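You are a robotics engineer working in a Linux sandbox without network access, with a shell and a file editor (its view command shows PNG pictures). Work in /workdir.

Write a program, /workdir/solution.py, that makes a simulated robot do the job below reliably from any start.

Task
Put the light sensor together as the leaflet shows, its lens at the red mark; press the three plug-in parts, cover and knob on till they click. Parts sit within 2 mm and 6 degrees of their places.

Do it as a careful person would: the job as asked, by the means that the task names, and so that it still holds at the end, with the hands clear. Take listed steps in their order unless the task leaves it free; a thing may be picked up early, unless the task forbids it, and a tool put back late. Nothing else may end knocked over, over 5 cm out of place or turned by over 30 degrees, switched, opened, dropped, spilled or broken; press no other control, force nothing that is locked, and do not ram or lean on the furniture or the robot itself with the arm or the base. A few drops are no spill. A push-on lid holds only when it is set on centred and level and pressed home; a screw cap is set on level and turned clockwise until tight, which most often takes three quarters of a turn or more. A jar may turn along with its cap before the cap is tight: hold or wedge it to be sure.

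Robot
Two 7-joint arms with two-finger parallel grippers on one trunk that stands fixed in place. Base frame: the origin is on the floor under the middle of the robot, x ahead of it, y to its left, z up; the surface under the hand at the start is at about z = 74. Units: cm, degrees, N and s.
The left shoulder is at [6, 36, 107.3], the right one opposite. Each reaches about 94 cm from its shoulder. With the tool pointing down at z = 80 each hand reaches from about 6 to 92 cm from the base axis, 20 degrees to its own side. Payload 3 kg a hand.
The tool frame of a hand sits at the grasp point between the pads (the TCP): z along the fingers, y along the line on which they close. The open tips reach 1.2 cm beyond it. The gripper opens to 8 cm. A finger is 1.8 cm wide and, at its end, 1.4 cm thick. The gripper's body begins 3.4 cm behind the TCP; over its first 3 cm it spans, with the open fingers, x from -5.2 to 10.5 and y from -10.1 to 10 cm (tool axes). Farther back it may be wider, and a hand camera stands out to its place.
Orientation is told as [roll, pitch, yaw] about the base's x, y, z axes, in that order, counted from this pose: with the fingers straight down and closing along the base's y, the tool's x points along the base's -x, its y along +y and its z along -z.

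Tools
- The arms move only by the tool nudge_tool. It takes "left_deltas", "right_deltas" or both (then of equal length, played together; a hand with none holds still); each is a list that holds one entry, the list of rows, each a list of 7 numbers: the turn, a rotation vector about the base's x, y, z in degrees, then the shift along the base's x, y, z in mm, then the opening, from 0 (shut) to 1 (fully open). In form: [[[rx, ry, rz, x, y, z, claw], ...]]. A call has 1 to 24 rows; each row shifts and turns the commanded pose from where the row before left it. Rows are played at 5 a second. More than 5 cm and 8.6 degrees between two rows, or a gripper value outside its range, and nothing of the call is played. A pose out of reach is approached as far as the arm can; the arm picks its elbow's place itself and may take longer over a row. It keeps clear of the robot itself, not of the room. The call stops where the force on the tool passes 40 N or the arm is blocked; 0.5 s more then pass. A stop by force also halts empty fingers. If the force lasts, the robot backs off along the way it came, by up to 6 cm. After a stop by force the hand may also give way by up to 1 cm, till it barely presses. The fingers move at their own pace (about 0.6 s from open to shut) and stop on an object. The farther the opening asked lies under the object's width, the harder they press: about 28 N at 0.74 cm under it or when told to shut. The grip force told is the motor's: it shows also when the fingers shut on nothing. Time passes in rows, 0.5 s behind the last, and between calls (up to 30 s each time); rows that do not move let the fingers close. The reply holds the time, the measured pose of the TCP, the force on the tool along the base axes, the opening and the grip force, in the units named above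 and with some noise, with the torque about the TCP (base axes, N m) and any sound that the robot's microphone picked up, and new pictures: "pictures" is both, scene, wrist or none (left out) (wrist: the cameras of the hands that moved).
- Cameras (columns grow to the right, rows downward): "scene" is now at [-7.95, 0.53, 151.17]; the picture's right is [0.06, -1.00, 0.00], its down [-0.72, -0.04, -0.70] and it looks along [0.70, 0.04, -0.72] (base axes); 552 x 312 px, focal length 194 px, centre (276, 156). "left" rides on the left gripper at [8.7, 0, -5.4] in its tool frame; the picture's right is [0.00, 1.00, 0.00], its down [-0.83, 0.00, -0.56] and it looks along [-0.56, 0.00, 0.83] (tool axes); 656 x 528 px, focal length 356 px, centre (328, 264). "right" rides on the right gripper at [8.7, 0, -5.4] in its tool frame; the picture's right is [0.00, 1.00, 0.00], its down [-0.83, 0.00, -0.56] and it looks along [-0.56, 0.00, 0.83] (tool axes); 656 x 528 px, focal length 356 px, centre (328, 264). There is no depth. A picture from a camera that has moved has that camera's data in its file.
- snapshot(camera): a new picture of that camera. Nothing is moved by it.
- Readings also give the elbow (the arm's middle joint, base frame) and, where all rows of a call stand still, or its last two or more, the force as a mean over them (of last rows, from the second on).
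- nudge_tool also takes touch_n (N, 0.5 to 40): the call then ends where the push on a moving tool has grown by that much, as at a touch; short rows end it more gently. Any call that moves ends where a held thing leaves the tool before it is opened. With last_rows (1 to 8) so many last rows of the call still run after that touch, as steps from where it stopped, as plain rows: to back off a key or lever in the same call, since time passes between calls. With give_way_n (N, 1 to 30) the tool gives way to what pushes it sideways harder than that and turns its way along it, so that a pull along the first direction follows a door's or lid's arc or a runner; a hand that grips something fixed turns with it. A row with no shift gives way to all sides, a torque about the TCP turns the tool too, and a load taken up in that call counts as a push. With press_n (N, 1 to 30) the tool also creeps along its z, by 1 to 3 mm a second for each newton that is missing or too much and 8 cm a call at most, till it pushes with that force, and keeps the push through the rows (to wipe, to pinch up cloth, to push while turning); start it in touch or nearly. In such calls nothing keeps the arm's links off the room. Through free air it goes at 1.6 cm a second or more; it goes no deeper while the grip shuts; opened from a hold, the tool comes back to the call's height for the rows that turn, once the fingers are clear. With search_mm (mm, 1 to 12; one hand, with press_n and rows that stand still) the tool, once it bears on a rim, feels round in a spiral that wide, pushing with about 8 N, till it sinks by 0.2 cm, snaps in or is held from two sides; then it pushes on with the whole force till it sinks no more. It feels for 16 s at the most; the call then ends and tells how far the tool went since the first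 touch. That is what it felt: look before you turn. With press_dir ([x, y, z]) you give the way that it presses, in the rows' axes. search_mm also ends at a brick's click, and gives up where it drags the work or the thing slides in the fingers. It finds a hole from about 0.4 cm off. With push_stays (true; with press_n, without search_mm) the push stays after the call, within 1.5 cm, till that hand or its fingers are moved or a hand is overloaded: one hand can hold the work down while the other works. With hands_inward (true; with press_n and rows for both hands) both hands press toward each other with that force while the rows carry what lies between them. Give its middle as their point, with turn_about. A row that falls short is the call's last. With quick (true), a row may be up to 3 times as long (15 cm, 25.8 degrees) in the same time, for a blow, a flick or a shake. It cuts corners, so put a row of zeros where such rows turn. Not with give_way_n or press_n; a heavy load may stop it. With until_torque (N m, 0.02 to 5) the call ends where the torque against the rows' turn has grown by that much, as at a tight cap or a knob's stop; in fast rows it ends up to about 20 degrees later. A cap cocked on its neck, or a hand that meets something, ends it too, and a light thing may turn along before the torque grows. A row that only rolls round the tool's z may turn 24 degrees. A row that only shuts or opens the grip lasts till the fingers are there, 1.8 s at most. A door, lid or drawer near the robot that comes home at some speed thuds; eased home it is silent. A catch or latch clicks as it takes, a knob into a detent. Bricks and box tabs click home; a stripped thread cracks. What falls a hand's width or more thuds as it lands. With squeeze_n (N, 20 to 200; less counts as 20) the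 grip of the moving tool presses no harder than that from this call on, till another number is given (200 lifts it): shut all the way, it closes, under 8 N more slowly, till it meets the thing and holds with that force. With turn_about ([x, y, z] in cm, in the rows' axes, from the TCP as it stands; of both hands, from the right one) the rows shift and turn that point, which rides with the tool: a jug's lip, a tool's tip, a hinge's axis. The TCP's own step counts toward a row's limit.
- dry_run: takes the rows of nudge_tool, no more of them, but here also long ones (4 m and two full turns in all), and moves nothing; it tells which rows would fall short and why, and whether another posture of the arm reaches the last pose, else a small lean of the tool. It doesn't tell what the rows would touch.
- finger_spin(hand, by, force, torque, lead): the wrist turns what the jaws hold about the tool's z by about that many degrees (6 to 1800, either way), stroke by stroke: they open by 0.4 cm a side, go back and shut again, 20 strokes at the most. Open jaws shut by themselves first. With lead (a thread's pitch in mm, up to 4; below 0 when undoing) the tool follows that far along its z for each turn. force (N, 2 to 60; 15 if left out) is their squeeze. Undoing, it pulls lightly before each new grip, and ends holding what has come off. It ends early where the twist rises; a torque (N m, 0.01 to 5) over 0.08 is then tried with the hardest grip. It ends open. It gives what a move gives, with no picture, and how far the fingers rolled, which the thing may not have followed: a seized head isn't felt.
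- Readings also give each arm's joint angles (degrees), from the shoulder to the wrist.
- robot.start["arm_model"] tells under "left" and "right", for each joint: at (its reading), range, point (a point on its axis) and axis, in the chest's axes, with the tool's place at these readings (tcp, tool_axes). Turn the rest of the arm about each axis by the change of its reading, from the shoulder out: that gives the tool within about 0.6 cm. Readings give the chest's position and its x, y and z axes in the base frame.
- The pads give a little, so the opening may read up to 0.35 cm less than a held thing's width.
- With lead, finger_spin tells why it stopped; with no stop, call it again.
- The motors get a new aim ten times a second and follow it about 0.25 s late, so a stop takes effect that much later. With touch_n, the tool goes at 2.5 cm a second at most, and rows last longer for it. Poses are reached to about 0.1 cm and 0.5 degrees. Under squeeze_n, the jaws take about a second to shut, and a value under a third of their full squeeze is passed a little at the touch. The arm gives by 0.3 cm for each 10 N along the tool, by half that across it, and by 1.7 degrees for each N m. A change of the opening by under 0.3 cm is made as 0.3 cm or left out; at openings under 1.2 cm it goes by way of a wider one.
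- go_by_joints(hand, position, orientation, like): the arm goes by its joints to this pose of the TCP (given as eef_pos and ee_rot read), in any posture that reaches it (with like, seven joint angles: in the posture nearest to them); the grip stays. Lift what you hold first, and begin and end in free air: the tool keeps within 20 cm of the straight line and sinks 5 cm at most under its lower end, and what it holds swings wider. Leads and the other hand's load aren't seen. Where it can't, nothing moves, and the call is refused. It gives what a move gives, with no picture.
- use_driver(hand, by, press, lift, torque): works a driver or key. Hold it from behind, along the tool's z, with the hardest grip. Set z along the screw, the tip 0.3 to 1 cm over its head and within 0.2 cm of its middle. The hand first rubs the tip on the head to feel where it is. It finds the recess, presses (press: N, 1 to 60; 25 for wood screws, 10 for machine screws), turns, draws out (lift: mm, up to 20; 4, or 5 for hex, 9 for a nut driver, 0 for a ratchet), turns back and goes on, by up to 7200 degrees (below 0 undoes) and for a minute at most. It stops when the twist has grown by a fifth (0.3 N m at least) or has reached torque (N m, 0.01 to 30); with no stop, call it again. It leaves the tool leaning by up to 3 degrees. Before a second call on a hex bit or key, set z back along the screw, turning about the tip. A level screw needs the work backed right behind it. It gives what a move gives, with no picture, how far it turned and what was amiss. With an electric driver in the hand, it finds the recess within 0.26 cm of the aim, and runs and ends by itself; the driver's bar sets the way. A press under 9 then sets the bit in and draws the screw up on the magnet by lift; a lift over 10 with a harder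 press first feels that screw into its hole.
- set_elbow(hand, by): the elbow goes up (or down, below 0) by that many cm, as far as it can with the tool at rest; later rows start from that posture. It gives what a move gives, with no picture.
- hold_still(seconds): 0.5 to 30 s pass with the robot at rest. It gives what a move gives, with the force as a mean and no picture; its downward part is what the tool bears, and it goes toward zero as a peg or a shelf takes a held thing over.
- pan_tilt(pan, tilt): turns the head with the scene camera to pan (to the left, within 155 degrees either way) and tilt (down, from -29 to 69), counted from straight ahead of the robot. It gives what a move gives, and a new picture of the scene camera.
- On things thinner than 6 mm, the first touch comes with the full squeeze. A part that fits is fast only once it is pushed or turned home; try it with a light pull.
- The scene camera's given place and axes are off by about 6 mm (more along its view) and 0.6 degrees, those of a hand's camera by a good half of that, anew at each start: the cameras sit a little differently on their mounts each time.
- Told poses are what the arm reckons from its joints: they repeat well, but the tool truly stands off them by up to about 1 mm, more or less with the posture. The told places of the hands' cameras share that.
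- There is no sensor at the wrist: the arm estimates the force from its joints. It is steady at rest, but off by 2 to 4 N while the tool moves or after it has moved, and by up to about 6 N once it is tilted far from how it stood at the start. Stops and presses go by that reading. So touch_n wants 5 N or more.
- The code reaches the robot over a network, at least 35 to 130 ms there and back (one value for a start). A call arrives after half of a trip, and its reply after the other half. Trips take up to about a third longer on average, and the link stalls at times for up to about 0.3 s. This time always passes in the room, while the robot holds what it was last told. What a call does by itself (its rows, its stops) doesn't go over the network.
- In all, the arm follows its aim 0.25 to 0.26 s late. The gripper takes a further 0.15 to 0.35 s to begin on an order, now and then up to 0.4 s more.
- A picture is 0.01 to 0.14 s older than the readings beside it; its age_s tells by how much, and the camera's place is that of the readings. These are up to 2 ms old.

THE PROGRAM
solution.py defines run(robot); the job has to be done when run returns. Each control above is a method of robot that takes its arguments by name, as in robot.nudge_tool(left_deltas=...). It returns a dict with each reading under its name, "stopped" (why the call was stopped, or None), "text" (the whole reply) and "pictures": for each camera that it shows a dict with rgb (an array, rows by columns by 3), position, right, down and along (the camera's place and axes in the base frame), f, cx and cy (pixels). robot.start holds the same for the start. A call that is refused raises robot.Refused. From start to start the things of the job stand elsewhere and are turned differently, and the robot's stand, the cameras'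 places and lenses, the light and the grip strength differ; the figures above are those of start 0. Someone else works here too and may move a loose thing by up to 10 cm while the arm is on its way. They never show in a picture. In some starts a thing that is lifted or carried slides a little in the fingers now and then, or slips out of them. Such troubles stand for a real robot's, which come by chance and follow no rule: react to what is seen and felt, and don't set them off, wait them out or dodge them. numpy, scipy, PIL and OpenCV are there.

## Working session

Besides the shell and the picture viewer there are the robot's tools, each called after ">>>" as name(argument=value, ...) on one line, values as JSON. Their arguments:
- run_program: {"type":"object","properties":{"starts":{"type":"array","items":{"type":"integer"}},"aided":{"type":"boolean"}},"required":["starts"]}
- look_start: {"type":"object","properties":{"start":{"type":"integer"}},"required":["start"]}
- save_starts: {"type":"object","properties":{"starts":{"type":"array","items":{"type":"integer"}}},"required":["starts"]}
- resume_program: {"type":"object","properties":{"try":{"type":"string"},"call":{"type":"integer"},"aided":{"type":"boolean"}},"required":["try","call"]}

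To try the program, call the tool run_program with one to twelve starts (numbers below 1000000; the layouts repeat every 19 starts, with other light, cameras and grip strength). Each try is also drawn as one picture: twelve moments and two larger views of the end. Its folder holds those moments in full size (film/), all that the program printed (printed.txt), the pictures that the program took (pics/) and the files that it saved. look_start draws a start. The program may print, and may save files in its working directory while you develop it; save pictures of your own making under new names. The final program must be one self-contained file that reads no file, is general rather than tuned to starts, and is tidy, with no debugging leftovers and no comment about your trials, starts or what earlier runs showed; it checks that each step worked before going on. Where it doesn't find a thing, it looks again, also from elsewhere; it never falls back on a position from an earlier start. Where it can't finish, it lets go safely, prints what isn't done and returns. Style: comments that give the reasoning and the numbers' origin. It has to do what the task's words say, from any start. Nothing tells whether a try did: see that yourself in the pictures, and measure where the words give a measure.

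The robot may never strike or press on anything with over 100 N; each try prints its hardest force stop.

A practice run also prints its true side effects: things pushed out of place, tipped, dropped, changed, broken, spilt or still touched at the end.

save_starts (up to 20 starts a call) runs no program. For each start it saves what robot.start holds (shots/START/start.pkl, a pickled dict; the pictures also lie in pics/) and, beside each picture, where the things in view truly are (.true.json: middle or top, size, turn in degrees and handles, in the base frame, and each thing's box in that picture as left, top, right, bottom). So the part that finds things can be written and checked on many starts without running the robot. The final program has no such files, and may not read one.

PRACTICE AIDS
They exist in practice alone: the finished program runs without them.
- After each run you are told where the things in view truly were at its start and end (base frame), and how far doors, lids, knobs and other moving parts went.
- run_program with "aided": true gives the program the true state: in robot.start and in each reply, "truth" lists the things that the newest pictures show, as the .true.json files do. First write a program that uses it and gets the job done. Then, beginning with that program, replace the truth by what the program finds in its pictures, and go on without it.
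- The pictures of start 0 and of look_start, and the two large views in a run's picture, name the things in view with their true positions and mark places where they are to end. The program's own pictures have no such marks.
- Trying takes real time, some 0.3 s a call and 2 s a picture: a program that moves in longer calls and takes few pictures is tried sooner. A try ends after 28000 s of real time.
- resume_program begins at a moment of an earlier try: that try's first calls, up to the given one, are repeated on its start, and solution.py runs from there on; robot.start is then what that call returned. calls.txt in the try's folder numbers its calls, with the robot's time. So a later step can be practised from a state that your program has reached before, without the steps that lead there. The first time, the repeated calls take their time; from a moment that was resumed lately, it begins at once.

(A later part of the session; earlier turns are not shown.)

```bash
cd /workdir && wc -l src/*.py dev/*.py && cat src/00_head.py src/10_geometry.py src/20_shapes.py src/25_hand.py
```

```text
    13 src/00_head.py
   193 src/10_geometry.py
    96 src/20_shapes.py
    34 src/25_hand.py
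    67 src/28_colour.py
   266 src/30_view.py
   189 src/32_find.py
    85 src/40_arms.py
    76 src/42_relief.py
   101 src/44_grasps.py
   206 src/46_plan.py
    86 src/50_rig.py
   133 src/55_kit.py
   145 src/60_hands.py
   315 src/70_work.py
    10 dev/a1.py
     5 dev/a2.py
    13 dev/a3.py
     4 dev/a4.py
     9 dev/a5.py
    37 dev/ba.py
    29 dev/base.py
     5 dev/data.py
    15 dev/dbg.py
    14 dev/e1.py
    30 dev/e2.py
    31 dev/e3.py
    34 dev/e4.py
    42 dev/e5.py
    64 dev/fit0.py
    29 dev/kin0.py
    32 dev/lib.py
    28 dev/m1.py
    36 dev/m2.py
    15 dev/m3.py
    17 dev/m4.py
    12 dev/m5.py
    18 dev/m6.py
    15 dev/m7.py
    17 dev/ortho.py
    24 dev/p1.py
    30 dev/pm.py
    13 dev/sheet.py
    11 dev/show.py
     6 dev/sub.py
     5 dev/t1.py
    19 dev/t10.py
    15 dev/t2.py
    12 dev/t3.py
    10 dev/t4.py
    18 dev/t5.py
    30 dev/t6.py
    21 dev/t7.py
    11 dev/t8.py
    27 dev/t9.py
    60 dev/tail.py
    16 dev/top.py
     5 dev/tt.py
     4 dev/up.py
  2903 total
import contextlib
import functools
import itertools
from typing import NamedTuple

import cv2
import numpy as np
from scipy.ndimage import gaussian_filter
from scipy.spatial import ConvexHull
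from scipy.spatial.transform import Rotation

HANDS = ("left", "right")
X, Y, Z = np.eye(3)


# --------------------------------------------------------------------------
# Poses (4 x 4 matrices, cm) and shapes (sets of convex solids)
# --------------------------------------------------------------------------

def pose(place=(0, 0, 0), axes=None):
    matrix = np.eye(4)
    matrix[:3, 3] = place
    if axes is not None:
        matrix[:3, :3] = axes
    return matrix


def turn(axis, degrees):
    return Rotation.from_rotvec(np.asarray(axis, float) * degrees, degrees=True).as_matrix()


def unit(vector):
    return vector / (np.linalg.norm(vector, axis=-1, keepdims=True) + 1e-12)


def inverse(matrix):
    return pose(-matrix[:3, :3].T @ matrix[:3, 3], matrix[:3, :3].T)


def apply(matrix, points):
    return np.asarray(points, float) @ matrix[:3, :3].T + matrix[:3, 3]


def shifted(matrix, shift):
    """The pose moved along the axes that it is given in."""
    return pose(shift) @ matrix


def turned_about(matrix, point, axes):
    return pose(point - axes @ point, axes) @ matrix


def from_twist(twist):
    """A small motion (shift, then rotation vector in radians) as a pose."""
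    return pose(twist[:3], Rotation.from_rotvec(twist[3:]).as_matrix())


def to_twist(matrix):
    return np.r_[matrix[:3, 3], Rotation.from_matrix(matrix[:3, :3]).as_rotvec()]


def adjoint(matrix):
    """Turns a twist given in the pose's own axes into the same twist in the outer axes."""
    axes = matrix[:3, :3]
    return np.block([[axes, np.cross(matrix[:3, 3], axes.T).T], [np.zeros((3, 3)), axes]])


def angle_between(a, b):
    """Degrees between the orientations of two poses."""
    return np.degrees(np.arccos(np.clip((np.trace(a[:3, :3].T @ b[:3, :3]) - 1) / 2, -1, 1)))


def tool_axes(along, closing):
    """The tool's axes from the way its fingers point and the line they close on."""
    along = unit(np.asarray(along, float))
    closing = unit(closing - along * (closing @ along))
    return np.column_stack([np.cross(closing, along), closing, along])


def spread_directions(count):
    """Unit vectors spread evenly over the sphere (a Fibonacci lattice)."""
    z = 1 - (2 * np.arange(count) + 1) / count
    around = np.arange(count) * np.pi * (3 - np.sqrt(5))
    return np.column_stack([np.sqrt(1 - z * z) * np.cos(around), np.sqrt(1 - z * z) * np.sin(around), z])


class Solid:
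    """A convex piece of one stuff; `rounding` is the radius of its edges."""

    def __init__(self, corners, stuff, rounding=0.0):
        self.corners, self.stuff, self.rounding = np.array(corners, float), stuff, rounding
        hull = ConvexHull(self.corners)
        _, first, face = np.unique(hull.equations.round(4) + 0.0, axis=0, return_index=True, return_inverse=True)
        face = face.ravel()
        self.planes = hull.equations[first]
        self.triangles = [(self.corners[t], self.planes[f, :3]) for t, f in zip(hull.simplices, face)]
        self.faces = []
        for f, plane in enumerate(self.planes):
            rim = self.corners[np.unique(hull.simplices[face == f])]
            spokes = rim - rim.mean(0)
            self.faces.append(rim[np.argsort(np.arctan2(np.cross(spokes[0], spokes) @ plane[:3], spokes @ spokes[0]))])
        self.edges = [(*np.delete(hull.simplices[i], k), face[i], face[j])
                      for i, row in enumerate(hull.neighbors) for k, j in enumerate(row)
                      if i < j and face[i] != face[j]]


def box(x, y, z, stuff, rounding=0.0):
    """Each extent is a pair (from, to), or one number for +- that much."""
    spans = [(-s, s) if np.isscalar(s) else s for s in (x, y, z)]
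    return Solid(list(itertools.product(*spans)), stuff, rounding)


def stack(levels, stuff):
    """A centred prism along z through the levels (half x, half y, z)."""
    return Solid([(i * x, j * y, z) for x, y, z in levels for i in (-1, 1) for j in (-1, 1)], stuff)


def rod(axis, foot, levels, stuff, sides=20, twist=0):
    """A round piece through the levels (radius, distance from `foot` along `axis`)."""
    across = unit(np.cross(axis, X if abs(axis[0]) < 0.5 else Y))
    ring = np.array([turn(axis, twist + 360 * k / sides) @ across for k in range(sides)])
    return Solid(np.vstack([np.array(foot) + radius * ring + h * axis for radius, h in levels]), stuff)


def frame(x, y, half_x, half_y, wall, z, stuff):
    """Four walls round a rectangular opening with its middle at (x, y)."""
    return ([box((x - half_x - wall, x + half_x + wall), (y + s * half_y, y + s * (half_y + wall)), z, stuff)
             for s in (-1, 1)]
            + [box((x + s * half_x, x + s * (half_x + wall)), (y - half_y, y + half_y), z, stuff) for s in (-1, 1)])


class Shape:
    """Convex solids, with points along their edges for fitting them to pictures."""

    def __init__(self, solids, spacing=0.15):
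        self.solids = solids
        self.planes = np.vstack([s.planes for s in solids]).astype(np.float32)
        self.first_plane = np.cumsum([0] + [len(s.planes) for s in solids[:-1]])
        self.corners = np.vstack([s.corners for s in solids])
        self.low, self.high = self.corners.min(0), self.corners.max(0)
        self.middle = (self.low + self.high) / 2
        self.radius = np.linalg.norm(self.corners - self.middle, axis=1).max()
        self.stuffs = sorted({s.stuff for s in solids})
        self._sample_edges(spacing)

    def _sample_edges(self, spacing):
        rows, offset = [], 0
        for solid in self.solids:
            for a, b, i, j in solid.edges:
                length = np.linalg.norm(solid.corners[b] - solid.corners[a])
                count = max(1, int(length / spacing))
                rows += [(a + offset, b + offset, (k + 0.5) / count, solid.rounding,
                          self.stuffs.index(solid.stuff), *solid.planes[i, :3], *solid.planes[j, :3])
                         for k in range(count)]
            offset += len(solid.corners)
        rows = np.array(rows)
        a, b = self.corners[rows[:, 0].astype(int)], self.corners[rows[:, 1].astype(int)]
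        points, one, two = a + rows[:, 2:3] * (b - a), rows[:, 5:8], rows[:, 8:11]
        # An edge doesn't show where a neighbouring solid carries one of its faces straight on.
        lean = (one * two).sum(1, keepdims=True)
        past_one, past_two = unit(two - lean * one), unit(one - lean * two)
        keep, sharp = self.distance(points) > -0.004, lean[:, 0] < 0.85
        for normal, past in ((one, past_one), (two, past_two)):
            keep &= ~(sharp & (self.distance(points + 0.03 * past - 0.01 * normal) < 0)
                      & (self.distance(points + 0.03 * past + 0.01 * normal) > 0))
        self.edge_rows = rows[keep]
        self.edge_points, self.edge_ways = points[keep], unit(b - a)[keep]
        self.edge_normals = one[keep], two[keep]
        self.edge_rounding, self.edge_stuff = rows[keep, 3:4], rows[keep, 4].astype(int)
        self.edge_sharp = sharp[keep]

    def distance(self, points):
        """How far points lie outside (below 0: inside); too small, never too large, near corners."""
        depth = points.astype(np.float32) @ self.planes[:, :3].T + self.planes[:, 3]
        return np.maximum.reduceat(depth, self.first_plane, axis=1).min(1)

    def hides(self, points, eye, shrink=0.012):
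        """Whether the line from each point to the eye passes through the shape."""
        hidden = np.zeros(len(points), bool)
        ray = eye - points
        along = np.clip(((self.middle - points) * ray).sum(1) / (ray * ray).sum(1), 0, 1)
        near = np.linalg.norm(points + along[:, None] * ray - self.middle, axis=1) < self.radius
        if near.any():
            start = points[near].astype(np.float32) @ self.planes[:, :3].T + (self.planes[:, 3] + shrink)
            slope = ray[near].astype(np.float32) @ self.planes[:, :3].T + np.float32(1e-9)
            cut = -start / slope
            enter = np.maximum.reduceat(np.where(slope < 0, cut, 0), self.first_plane, axis=1)
            leave = np.minimum.reduceat(np.where(slope > 0, cut, 1), self.first_plane, axis=1)
            hidden[near] = (np.maximum(enter, 0) < np.minimum(leave, 1)).any(1)
        return hidden

    def surface(self, spacing):
        """Points over the outer surface: places, normals, areas and the index of their stuff."""
        rows = []
        for solid in self.solids:
            for (a, b, c), normal in solid.triangles:
                area = np.linalg.norm(np.cross(b - a, c - a)) / 2
                count = max(1, int(round(area / spacing ** 2)))
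                # The plastic-number lattice, folded into the triangle, covers it evenly.
                u = (1 / 3 + np.arange(count)[:, None] * np.array([0.754878, 0.569840])) % 1
                u = np.where(u.sum(1, keepdims=True) > 1, 1 - u, u)
                rows += [(*p, *normal, area / count, self.stuffs.index(solid.stuff))
                         for p in a + u[:, :1] * (b - a) + u[:, 1:] * (c - a)]
        rows = np.array(rows)
        rows = rows[self.distance(rows[:, :3] + 0.003 * rows[:, 3:6]) > 0]
        return rows[:, :3], rows[:, 3:6], rows[:, 6], rows[:, 7].astype(int)


# --------------------------------------------------------------------------
# The kit. Sizes are in cm, measured by fitting these solids to close-up
# pictures from several sides. Every thing has the axes that it has in the
# finished sensor: x across, y along it toward the red mark, z up from its
# underside. So each seat is a plain shift from the base.
# --------------------------------------------------------------------------

TABLE_HEIGHT = 74.0  # as the task gives it; pictures then put it right
TRAY_HALF, TRAY_THICKNESS, LEAFLET_HALF = (11.0, 25.0), 0.8, 21.0
PINS = ((-1.625, 3.7), (1.625, -2.2))
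SOCKETS = {"relay": (2.48, 0.54, 0.79), "fuse": (-1.55, 0.79, 0.19), "plug": (-3.3, 0.84, 0.39)}  # y, half sizes
SIGNS = (-1, 1)
SLAB = stack([(11.01, 25.03, -TRAY_THICKNESS), (11.01, 25.03, -0.11), (10.75, 24.77, 0)], "tray")


def tray_solids():
    """The kit board with the nest of the base and the holders that the parts came in."""
    solids = [SLAB] + frame(0, 0, 2.68, 5.575, 0.775, (0, 0.75), "grey")
    for y, (_, half_x, half_y) in zip((-10.5, -15.8, -21.1), SOCKETS.values()):
        solids += frame(4.5, y, half_x + 0.03, half_y + 0.03, 0.275, (0, 0.46), "grey")
    for x, side in itertools.product((-4.0, 4.5), SIGNS):
        solids += [box((x + side * inner, x + side * 2.29), y, (0, 1.395), "grey")
                   for inner, y in ((1.42, (19.84, 20.28)), (2.01, (20.28, 20.72)), (1.42, (20.72, 21.16)))]
    return solids + [box((2.73, 6.28), (y - 0.27, y + 0.27), (0, 0.75), "grey") for y in (9.78, 15.24)]


def base_solids():
    """Floor, red mark, low walls, ledges for the board, slotted posts and two pins."""
    solids = [box(2.6, 5.5, (0, 0.25), "grey"), box(1.1, (3.0, 4.4), (0.25, 0.265), "red")]
    for s in SIGNS:
        solids += [box((s * 2.31, s * 2.6), 5.5, (0.25, 1.35), "grey"),
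                   box((s * 1.86, s * 2.31), 4.0, (0.25, 0.75), "grey")]
        solids += [box((s * inner, s * 2.245), (t * y0, t * y1), (0.25, 3.77), "grey") for t in SIGNS
                   for inner, y0, y1 in ((1.615, 4.515, 4.81), (2.0, 4.81, 5.2), (1.615, 5.2, 5.5))]
    return solids + [rod(Z, (x, y, 0), [(0.2, 0.25), (0.2, 1.2), (0.12, 1.45)], "grey", 12) for x, y in PINS]


def board_solids():
    """The circuit board: trimmer with its shaft, three sockets, two holes for the pins."""
    solids = [box(2.2, 4.3, (0, 0.16), "board"), box(0.7, 0.7, (0.16, 2.36), "blue", 0.06),
              rod(Z, (0, 0, 0), [(0.3, 2.36), (0.3, 4.05), (0.2, 4.2)], "metal", 16)]
    for y, half_x, half_y in SOCKETS.values():
        solids += frame(0, y, half_x, half_y, 0.18, (0.16, 0.76), "dark")
    return solids + [rod(Z, (x, y, 0), [(0.25, 0.1), (0.25, 0.175)], "hole", 12) for x, y in PINS]


def plug_in_solids(name, half_x, half_y, top, stuff, foot_stuff):
    """A rounded body on a chamfered foot, 0.04 smaller all round than its socket."""
    x, y = SOCKETS[name][1] - 0.04, SOCKETS[name][2] - 0.04
    return [box(half_x, half_y, (0.6, top), stuff, 0.07),
            stack([(x - 0.07, y - 0.07, 0), (x, y, 0.15), (x, y, 0.6)], foot_stuff)]


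def panel_plate(stuff):
    return stack([(1.86, 0.07, 0), (1.94, 0.148, 0.15), (1.94, 0.148, 3.46)], stuff)


def cover_solids():
    """Lid with the hole for the shaft, and two walls, each with a label."""
    return ([box(2.6, 5.5, (2.42, 2.67), "blue"), rod(Z, (0, 0, 0), [(0.4, 2.6), (0.4, 2.685)], "hole")]
            + [box((s * 2.6, s * 2.615), 1.82, (0.53, 1.96), "white") for s in SIGNS]
            + [box((s * 2.31, s * 2.6), 5.5, (0, 2.42), "blue") for s in SIGNS])


BOSS = (0, 0, 1.79)  # where the lens and the connector stand on their plates: a little above the middle
SHAPES = {
    "tray": Shape(tray_solids(), 0.25),
    "base": Shape(base_solids(), 0.2),
    "board": Shape(board_solids()),
    "relay": Shape(plug_in_solids("relay", 0.74, 0.995, 2.3, "orange", "dark"), 0.1),
    "fuse": Shape(plug_in_solids("fuse", 0.95, 0.25, 1.9, "yellow", "metal"), 0.1),
    "plug": Shape(plug_in_solids("plug", 1.01, 0.55, 2.1, "green", "dark")
                  + [rod(Z, (x, 0, 0), [(0.17, 2.05), (0.17, 2.11)], "metal", 8) for x in (-0.75, -0.25, 0.25, 0.75)], 0.1),
    "lens panel": Shape([panel_plate("red"), rod(Y, BOSS, [(1.11, 0.148), (1.11, 0.69), (1.05, 0.745)], "dark", 24),
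                         rod(Y, BOSS, [(0.96, 0.745), (0.7, 0.84), (0.35, 0.9)], "red")], 0.12),
    "socket panel": Shape([panel_plate("slate"), rod(-Y, BOSS, [(0.913, 0.148), (0.913, 0.445)], "metal", 6, 30),
                           rod(-Y, BOSS, [(0.61, 0.445), (0.61, 1.445)], "metal", 16),
                           rod(-Y, BOSS, [(0.455, 1.35), (0.455, 1.455)], "hole", 12)], 0.12),
    "cover": Shape(cover_solids(), 0.25),
    "knob": Shape([rod(Z, (0, 0, 0), [(0.81, 0), (0.81, 1.2), (0.74, 1.3)], "dark"),
                   rod(Z, (0, 0, 0), [(0.56, 1.3), (0.56, 1.315)], "white")], 0.1),
}
# The leaflet's card leans back from its foot. Only that foot is measured, so the card is taken wider than it is.
LEAFLET = Shape([Solid([(x, s * (LEAFLET_HALF + 4), z) for s in SIGNS
                        for x, z in ((-0.3, 0), (13.7, 26.5), (19.3, 26.5), (19.3, 0))], "print")], 5)
LEAFLET_FOOT = Shape([Solid([(x, s * 17, z) for s in SIGNS for x, z in ((0, 0), (0.02, 0.05), (0.1, 0))], "print")], 0.5)
# Other things lie on the table well to the sides of the kit board; the hands stay above this guess at them.
BYSTANDERS = Shape([box(40, (s * 35, s * 70), (-1, 9), "print") for s in SIGNS], 20)
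# The leaflet's order, and where each part goes in the base's axes.
SEATS = {"board": (0, 0, 0.75), **{name: (0, y, 0.91) for name, (y, _, _) in SOCKETS.items()},
         "lens panel": (0, 5.005, 0.25), "socket panel": (0, -5.005, 0.25), "cover": (0, 0, 1.35), "knob": (0, 0, 4.1)}
# The turns that leave a part looking and fitting the same.
TWIN_STEPS = {"relay": 180, "fuse": 180, "plug": 180, "cover": 180, "knob": 15}
TWINS = {name: [turn(Z, yaw) for yaw in range(0, 360, TWIN_STEPS.get(name, 360))] for name in SHAPES}


# The hand in its tool's axes, from the task's figures and from pictures of it.
DOWN = np.diag([-1.0, 1.0, -1.0])  # the tool's axes at roll, pitch, yaw = 0
CAMERA = pose((8.66, 0, -5.34), np.column_stack([Y, unit(np.array([-0.827, 0, -0.562])),
                                                 unit(np.array([-0.562, 0, 0.827]))]))
TIP, PAD_BACK, PAD_HALF = 1.2, -0.61, 0.88  # where a pad ends and begins along z; half its width


def finger_solids():
    """One finger, with y counted outward from its pad's face."""
    def piece(levels, stuff):
        return Solid([(s * half, y, z) for z, half, inner, outer in levels for s in SIGNS for y in (inner, outer)], stuff)
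    return [piece([(TIP, 0.6, 0, 1.4), (0.97, PAD_HALF, 0, 1.45), (PAD_BACK, PAD_HALF, 0, 1.45)], "dark"),
            piece([(PAD_BACK, 0.93, 0.8, 1.55), (-1.7, 1.0, 1.4, 2.25), (-3.4, 1.05, 1.4, 2.6)], "grey")]


FINGER = Shape(finger_solids(), 0.2)
PALM = Shape([box(2.1, 10.3, (-12, -3.4), "grey"), box((-5.25, -2), 1.8, (-9, -4.5), "dark"),
              box((-7.5, 0), 7.5, (-16, -10.5), "grey"), rod(Z, (0, 0, 0), [(4.5, -20), (4.5, -10)], "grey", 12),
              box((2, 7), 0.6, (-10, -6.5), "dark"), box((7, 10.5), 1.4, (-8, -4.3), "dark")], 3)
# The lines on a finger that its own camera sees sharply, each from one end to the other.
FINGER_LINES = np.array([[(0.93, 0.15, -0.576), (0.93, 0.85, -0.576)], [(0.93, 0.94, -0.576), (0.893, 0.956, 0.97)],
                         [(0.893, 0.15, 0.97), (0.893, 1.45, 0.97)], [(0.93, 1.433, -0.576), (0.893, 1.449, 0.97)],
                         [(-0.85, 0.1, -0.576), (-0.85, 0.82, -0.576)], [(0.93, 0.82, -0.576), (-0.85, 0.82, -0.576)]])


def finger_poses(opening):
    return [pose(Y * opening / 2), pose(-Y * opening / 2, turn(Z, 180))]


def told_tool(reading, hand):
    axes = Rotation.from_euler("xyz", reading[hand + "_ee_rot"], degrees=True).as_matrix()
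    return pose(reading[hand + "_eef_pos"], axes @ DOWN)
```

```bash
cd /workdir && cat src/28_colour.py src/30_view.py
```

```text
# --------------------------------------------------------------------------
# Colours. A pixel is told by log(red / green), log(blue / green) and the log of
# its brightest channel, all relative to the kit board in the same picture, so
# that neither the light nor a camera's cast matters.
# --------------------------------------------------------------------------

COLOURS = [  # stuff, the share of its pixels in this cluster, the three figures' means, and their spread
    ("tray", 0.85, (0.00, -0.01, 0.06), (0.022, 0.033, 0.18)),
    ("tray", 0.15, (-0.03, 0.06, -0.45), (0.030, 0.045, 0.20)),
    ("table", 0.9, (-0.25, 0.22, 0.03), (0.029, 0.031, 0.20)),
    ("table", 0.1, (-0.27, 0.27, -0.45), (0.035, 0.040, 0.20)),
    ("grey", 0.9, (-0.07, 0.13, -0.13), (0.025, 0.037, 0.23)),
    ("grey", 0.1, (-0.10, 0.20, -0.64), (0.035, 0.045, 0.19)),
    ("metal", 1.0, (-0.05, 0.15, -0.11), (0.033, 0.050, 0.24)),
    ("white", 1.0, (-0.04, 0.08, 0.18), (0.023, 0.039, 0.29)),
    ("dark", 0.7, (-0.10, 0.21, -0.72), (0.043, 0.051, 0.20)),
    ("dark", 0.3, (-0.20, 0.30, -1.03), (0.122, 0.067, 0.15)),
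    ("slate", 1.0, (-0.09, 0.20, -0.58), (0.035, 0.050, 0.24)),
    ("hole", 1.0, (-0.27, 0.32, -0.88), (0.116, 0.148, 0.28)),
    ("red", 0.5, (0.79, 0.20, -0.22), (0.097, 0.041, 0.17)),
    ("red", 0.3, (0.56, 0.11, 0.03), (0.141, 0.034, 0.18)),
    ("red", 0.2, (0.38, 0.13, -0.50), (0.120, 0.050, 0.25)),
    ("orange", 0.6, (0.43, -0.41, 0.14), (0.033, 0.077, 0.19)),
    ("orange", 0.4, (0.33, -0.12, -0.34), (0.076, 0.097, 0.30)),
    ("yellow", 0.8, (0.09, -0.78, 0.16), (0.022, 0.106, 0.16)),
    ("yellow", 0.2, (0.06, -0.41, -0.13), (0.030, 0.123, 0.38)),
    ("green", 0.7, (-0.55, -0.31, -0.04), (0.055, 0.042, 0.18)),
    ("green", 0.3, (-0.38, -0.13, -0.49), (0.130, 0.087, 0.25)),
    ("board", 0.7, (-0.54, -0.12, -0.42), (0.123, 0.042, 0.18)),
    ("board", 0.2, (-0.17, 0.01, 0.06), (0.072, 0.041, 0.31)),
    ("board", 0.2, (-0.45, 0.02, -0.78), (0.103, 0.068, 0.17)),
    ("blue", 0.7, (-0.39, 0.40, -0.08), (0.044, 0.042, 0.17)),
    ("blue", 0.2, (-0.27, 0.30, -0.18), (0.063, 0.055, 0.34)),
    ("blue", 0.1, (-0.48, 0.47, -0.39), (0.051, 0.045, 0.25)),
]
STUFFS = list(dict.fromkeys(row[0] for row in COLOURS)) + ["print"]
# Stuffs that colour alone doesn't part; one of a group is no evidence against another.
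ALIKE = [{"grey", "metal", "white"}, {"dark", "hole", "slate"}, {"slate", "grey", "metal"}, {"green", "board"}]
KIN = np.array([[a == b or b == "print" or any({a, b} <= group for group in ALIKE) for b in STUFFS] + [False]
                for a in STUFFS])
COLOUR_LOW, COLOUR_STEP, COLOUR_COUNT = np.array([-1.2, -1.4, -2.0]), np.array([0.02, 0.02, 0.1]), (120, 105, 29)


def colour_evidence():
    """For each stuff and each cell of colour: from -1 (surely another stuff) to 1 (surely this)."""
    cells = COLOUR_LOW + COLOUR_STEP * (np.indices(COLOUR_COUNT).reshape(3, -1).T + 0.5)
    likely = dict.fromkeys(STUFFS[:-1], 0)
    for name, share, mean, spread in COLOURS:  # Student's t, whose long tails allow for glare and shade
        likely[name] += share * (1 + (((cells - mean) / spread) ** 2).sum(1) / 8) ** -5.5 / np.prod(spread)
    rows = []
    for name, own in likely.items():
        rivals = [key for key, kin in zip(likely, KIN[STUFFS.index(name)]) if not kin and key != "hole"]
        other = np.max([likely[key] for key in rivals], 0) + 0.5
        rows.append((own - other) / (own + other))
    return np.array(rows, np.float32)


def colour_cells(image, white):
    logs = np.log(image / white + np.float32(0.02))
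    figures = np.stack([logs[..., 0] - logs[..., 1], logs[..., 2] - logs[..., 1], logs.max(-1)], -1)
    cells = ((figures - COLOUR_LOW) / COLOUR_STEP).astype(np.int32)
    return np.ravel_multi_index(np.moveaxis(cells, -1, 0), COLOUR_COUNT, mode="clip").astype(np.int32)


EVIDENCE = colour_evidence()


# --------------------------------------------------------------------------
# Pictures, and fitting the edges of shapes to them
# --------------------------------------------------------------------------

class View:
    """A picture and its camera's pose (x right, y down, z along)."""

    def __init__(self, reading, source, mount=np.eye(4)):
        picture = reading["pictures"][source]
        self.source, self.focal = source, picture["f"]
        self.centre = np.array([picture["cx"], picture["cy"]]) - 0.5
        axes = np.column_stack([picture["right"], picture["down"], picture["along"]])
        self.told = pose(picture["position"], Rotation.from_matrix(axes).as_matrix())
        self.mount, self.slack = mount, np.zeros(6)
        self.image = cv2.GaussianBlur(picture["rgb"].astype(np.float32), (0, 0), 0.6)
        self.size = np.array(self.image.shape[1::-1])
        self.tools = {hand: told_tool(reading, hand) for hand in HANDS}
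        self.openings = {hand: reading[hand + "_grip_width"] for hand in HANDS}

    @property
    def camera(self):
        """The told pose, put right for how the camera sits on its mount and for the arm's own error."""
        return self.told @ self.mount @ from_twist(self.slack)

    @property
    def tool(self):
        """Where the hand that carries this camera truly was."""
        return self.camera @ inverse(CAMERA @ self.mount)

    def pixels(self, local):
        return local[..., :2] / np.maximum(local[..., 2:], 0.1) * self.focal + self.centre

    def project(self, points):
        return self.pixels(apply(inverse(self.camera), points))

    def inside(self, pixels, border=0):
        return ((pixels >= border) & (pixels <= self.size - 1 - border)).all(-1)

    def read(self, layer, pixels):
        pixels = np.clip(np.rint(pixels).astype(int), 0, self.size - 1)
        return layer[pixels[..., 1], pixels[..., 0]]

    def draw(self, bodies):
        """What the given (shape, pose) pairs would cover: 1 / depth, and the stuff's index in STUFFS."""
        nearness, stuff = np.zeros(self.size[::-1], np.float32), np.full(self.size[::-1], -1, np.int8)
        for shape, place in bodies:
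            local = inverse(self.camera) @ place
            eye = inverse(local)[:3, 3]
            for solid in shape.solids:
                for face, plane in zip(solid.faces, solid.planes):
                    height = plane[:3] @ eye + plane[3]
                    if height > 0.02:
                        slope = -(local[:3, :3] @ plane[:3]) / height
                        self._draw_face(apply(local, face), slope, nearness, stuff, STUFFS.index(solid.stuff))
        return nearness, stuff

    def _draw_face(self, rim, slope, nearness, stuff, index):
        ahead = rim[:, 2] - 1
        if ahead.min() < 0:  # cut off what lies less than 1 cm before the camera
            kept = []
            for a, b, da, db in zip(rim, np.roll(rim, -1, 0), ahead, np.roll(ahead, -1)):
                kept += [a] * int(da >= 0) + ([a + (b - a) * da / (da - db)] if da * db < 0 else [])
            if len(kept) < 3:
                return
            rim = np.array(kept)
        rim = self.pixels(rim)
        (u0, v0), (u1, v1) = np.maximum(rim.min(0), 0).astype(int), np.minimum(rim.max(0) + 2, self.size).astype(int)
        if u1 > u0 and v1 > v0:
            mask = np.zeros((v1 - v0, u1 - u0), np.uint8)
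            cv2.fillConvexPoly(mask, np.rint((rim - (u0, v0)) * 16).astype(np.int32), 1, shift=4)
            near = (slope[0] * (np.arange(u0, u1) - self.centre[0]) / self.focal + slope[2]).astype(np.float32) \
                + (slope[1] * (np.arange(v0, v1) - self.centre[1]) / self.focal).astype(np.float32)[:, None]
            mask = (mask > 0) & (near > nearness[v0:v1, u0:u1])
            nearness[v0:v1, u0:u1][mask], stuff[v0:v1, u0:u1][mask] = near[mask], index

    def scenery(self, bodies):
        """The depth beyond which the bodies and the hands hide things, and the stuff that is seen there."""
        hands = []
        for hand, tool in self.tools.items():
            own = hand == self.source
            hands += [(FINGER, (self.tool if own else tool) @ finger) for finger in finger_poses(self.openings[hand])]
            hands += [] if own else [(PALM, tool)]
        # Both are grown by a few pixels, the hands by more since their shapes are rougher.
        hands = cv2.dilate(self.draw(hands)[0], np.ones((7, 7), np.uint8))
        nearness, stuff = self.draw(bodies)
        stuff[hands > nearness] = STUFFS.index("print")
        return 1 / (np.maximum(hands, cv2.dilate(nearness, np.ones((3, 3), np.uint8))) + 1e-4), stuff

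    def blinds(self, bodies):
        return self.scenery(bodies)[0]

    def balance(self, bodies, white):
        """Sorts the pixels by colour, against the kit board where enough of it shows, else against `white`."""
        board = self.scenery(bodies)[1] == STUFFS.index("tray")
        self.white = np.median(self.image[board], 0) if board.mean() > 0.08 or white is None else white
        self.cells = colour_cells(self.image, self.white)

    def finger_edges(self):
        """The lines on this camera's own fingers, as `edges` gives them."""
        starts, runs = FINGER_LINES[:, 0], FINGER_LINES[:, 1] - FINGER_LINES[:, 0]
        points = np.vstack([starts + t * runs for t in np.linspace(0.12, 0.88, 6)]) + Y * self.openings[self.source] / 2
        ways, local = np.tile(unit(runs), (6, 1)), inverse(CAMERA @ self.mount)
        points, ways = (np.vstack([a, a * (1, -1, 1)]) for a in (points, ways))
        return apply(local, points), ways @ local[:3, :3].T, np.ones(len(points), bool)

    def edges(self, shape, place, blinds):
        """The shape's edges that show, in the camera's axes: points, their ways, and which are outlines."""
        local = inverse(self.camera) @ place
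        eye = inverse(local)[:3, 3]
        ray, (one, two) = unit(eye - shape.edge_points), shape.edge_normals
        facing_one, facing_two = (one * ray).sum(1), (two * ray).sum(1)
        outline = (facing_one > 0) != (facing_two > 0)
        shown = np.flatnonzero(outline | ((facing_one > 0.12) & (facing_two > 0.12) & shape.edge_sharp))
        points = apply(local, shape.edge_points[shown])
        pixels = self.pixels(points)
        shown = shown[(points[:, 2] > 2) & self.inside(pixels, 6) & (points[:, 2] < self.read(blinds, pixels) + 0.35)]
        shown = shown[~shape.hides(shape.edge_points[shown], eye)]
        # A rounded edge shows further in than the sharp corner would.
        corner, outward = one[shown] + two[shown], unit(np.cross(shape.edge_ways[shown], ray[shown]))
        outward *= np.sign((outward * corner).sum(1))[:, None]
        inset = shape.edge_rounding[shown] * (np.where(outline[shown, None], outward, unit(corner)) - corner)
        return apply(local, shape.edge_points[shown] + inset), shape.edge_ways[shown] @ local[:3, :3].T, outline[shown]

    def pull(self, points, ways, outline, reach):
        """How the picture's edges pull on those of a shape, from about `reach` pixels away.

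        Gives the normal equations (matrix, vector) for a twist of the shape in the camera's axes,
        and the share of its outline that lies on an edge."""
        if len(points) < 4:
            return np.zeros((6, 6)), np.zeros(6), np.zeros(2)
        pixels = self.pixels(points)
        along = unit(self.pixels(points + 0.01 * ways) - pixels)
        across = along[:, ::-1] * (1, -1)
        steps = np.arange(-int(2.5 * reach + 2), int(2.5 * reach + 2) + 0.01, 0.5)
        profile = 0
        for aside in (-1.5, 0, 1.5):
            grid = (pixels[:, None] + steps[:, None] * across[:, None] + aside * along[:, None]).astype(np.float32)
            profile = profile + cv2.remap(self.image, grid, None, cv2.INTER_CUBIC, borderMode=cv2.BORDER_REPLICATE) / 3
        slope = np.linalg.norm(profile[:, 2:] - profile[:, :-2], axis=2)
        before, here, after = slope[:, :-2], slope[:, 1:-1], slope[:, 2:]
        peak = (here >= before) & (here > after)
        offsets = steps[2:-2] + peak * 0.25 * (before - after) / (before - 2 * here + after - 1e-6)
        # Each peak votes by its strength (capped, so that a strong edge nearby doesn't win) and nearness.
        votes = peak * np.minimum(here, 25) ** 2 * np.exp(-offsets ** 2 / (2 * reach ** 2))
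        total = votes.sum(1)
        miss = (votes * offsets).sum(1) / (total + 1e-9)
        found = total / (total + 25) / (1 + (miss / reach) ** 2)
        weight = found * np.where(outline, 1, 0.5) * EDGE_WEIGHT
        shift = np.column_stack([across, -(across * points[:, :2]).sum(1) / points[:, 2]]) * self.focal / points[:, 2:]
        rows = np.hstack([shift, np.cross(points, shift)])
        return rows.T @ (rows * weight[:, None]), rows.T @ (weight * miss), np.array([found[outline].sum(), outline.sum()])


# An edge point is good to about 0.3 pixels, but some 20 neighbours along an edge err alike.
EDGE_WEIGHT = 0.5


def firmness(cm, degrees, axes=np.eye(3)):
    """The weights of a twist that is expected to stay within about these bounds along and about `axes`."""
    both = np.kron(np.eye(2), axes)
    return both / np.r_[np.broadcast_to(cm, 3), np.radians(np.broadcast_to(degrees, 3))] ** 2 @ both.T


# The task gives the cameras' error on their mounts and the arms' (up to 1 mm, changing with posture).
MOUNT_FIRMNESS, SLACK_FIRMNESS = firmness(0.35, 0.4), firmness(0.05, 0.06)


def adjust(shapes, places, firm, views, blinds, reaches, mounts=False, slack=False):
    """Moves shapes (and, if asked, the cameras) till their edges lie on the pictures'.

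    `firm` holds each shape near its given place (see firmness; None: it stays there). Gives the
    new places and, for each shape, the share of its outline that was found."""
    given, places = list(places), list(places)
    sources = sorted({view.source for view in views}) if mounts else []
    blocks = ([("shape", i) for i, f in enumerate(firm) if f is not None] + [("mount", s) for s in sources]
              + [("slack", k) for k in range(len(views)) if slack])
    at = {block: slice(6 * n, 6 * n + 6) for n, block in enumerate(blocks)}
    pivots = [pose(shape.middle) for shape in shapes]
    for reach in reaches:
        matrix, state = np.zeros((6 * len(blocks),) * 2), np.zeros(6 * len(blocks))
        for (kind, key), span in at.items():
            if kind == "shape":
                matrix[span, span] = firm[key]
                state[span] = to_twist(inverse(given[key] @ pivots[key]) @ places[key] @ pivots[key])
            elif kind == "mount":
                matrix[span, span] = MOUNT_FIRMNESS
                state[span] = to_twist(next(view.mount for view in views if view.source == key))
            else:
                matrix[span, span], state[span] = SLACK_FIRMNESS, views[key].slack
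        vector, found = -matrix @ state, np.zeros((len(shapes), 2))
        for (k, view), (i, shape) in itertools.product(enumerate(views), enumerate(shapes)):
            pulls, push, share = view.pull(*view.edges(shape, places[i], blinds[k]), reach)
            found[i] += share
            chain = np.zeros((6, len(vector)))
            for block, effect in ((("shape", i), adjoint(inverse(view.camera) @ places[i] @ pivots[i])),
                                  (("mount", view.source), -np.eye(6)), (("slack", k), -np.eye(6))):
                if block in at:
                    chain[:, at[block]] = effect
            matrix += chain.T @ pulls @ chain
            vector += chain.T @ push
        for view in views if mounts else []:  # the fingers tie a camera to its own tool
            pulls, push, _ = view.pull(*view.finger_edges(), 2 * reach - 0.5)
            span = at["mount", view.source]
            matrix[span, span] += pulls
            vector[span] -= push
        step = np.linalg.solve(matrix, vector)
        for (kind, key), span in at.items():
            if kind == "shape":
                places[key] = places[key] @ pivots[key] @ from_twist(step[span]) @ inverse(pivots[key])
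            elif kind == "mount":
                for view in views:
                    if view.source == key:
                        view.mount = view.mount @ from_twist(step[span])
            else:
                views[key].slack = views[key].slack + step[span]
    return places, found[:, 0] / (found[:, 1] + 1)


def warmth_plan(views, height, xs, ys):
    """A level map (rows: xs) of how warm the colour is, from -0.5 (the table) to 0.5 (card and paper)."""
    grid = np.stack([*np.meshgrid(xs, ys, indexing="ij"), np.full((len(xs), len(ys)), height)], -1)
    layers = []
    for view in views:
        local = apply(inverse(view.camera), grid)
        pixels = view.pixels(local)
        seen = view.inside(pixels) & (local[..., 2] > 2) & (local[..., 2] < view.read(view.blinds([]), pixels) + 0.5)
        colour = view.read(view.image, pixels) + 5
        layers.append(np.ma.array(np.log(colour[..., 0] / colour[..., 2]), mask=~seen))
    plan = np.ma.median(np.ma.stack(layers), axis=0).filled(np.nan)
    low, high = np.nanpercentile(plan, [25, 90])
    return np.nan_to_num(np.clip((plan - low) / (high - low), 0, 1) - 0.5).astype(np.float32)


def find_rim(views, height, xs, ys, yaws, beyond):
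    """Where an outline is warmest inside and coolest outside: (score up to 1, pose).

    `beyond(x, y)` tells how far a point lies outside the outline; the bands compared are 1.5 cm wide."""
    cell, margin = 0.5, 60
    xs, ys = (np.arange(low - margin * cell, high + margin * cell, cell) for low, high in (xs, ys))
    plan, span = warmth_plan(views, height, xs, ys), np.arange(-margin, margin + 1) * cell
    offsets, best = np.stack(np.meshgrid(span, span, indexing="ij"), -1), (-1, None)
    for yaw in yaws:
        outside = beyond(*np.moveaxis(offsets @ turn(Z, yaw)[:2, :2], -1, 0))
        inner, outer = (np.abs(outside - band) < 0.75 for band in (-0.75, 0.75))
        score = cv2.matchTemplate(plan, (inner / inner.sum() - outer / outer.sum()).astype(np.float32), cv2.TM_CCORR)
        i, j = np.unravel_index(score.argmax(), score.shape)
        if score[i, j] > best[0]:
            best = (score[i, j], pose((xs[i + margin], ys[j + margin], height), turn(Z, yaw)))
    return best


def find_tray(views):
    return find_rim(views, TABLE_HEIGHT + TRAY_THICKNESS, (35, 100), (-40, 40), range(-90, 90, 2),
                    lambda x, y: np.maximum(np.abs(x) - TRAY_HALF[0], np.abs(y) - TRAY_HALF[1]))


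def find_leaflet(views, tray):
    """Its foot, behind the kit board; only the lowest 4 cm count, since higher up it leaves the table."""
    x, y, z = tray[:3, 3]
    score, foot = find_rim(views, z - TRAY_THICKNESS, (x + 12, x + 35), (y - 25, y + 25), range(-30, 31),
                           lambda x, y: np.where(x < 4, np.maximum(-x, np.abs(y) - LEAFLET_HALF), 9))
    blinds = [view.blinds([(SHAPES["tray"], tray)]) for view in views]
    firm = firmness((1, 0.1, 0.02), (0.1, 0.1, 2))
    return score, adjust([LEAFLET_FOOT], [foot], [firm], views, blinds, (6, 6, 4, 3, 2, 1.5, 1))[0][0]
```

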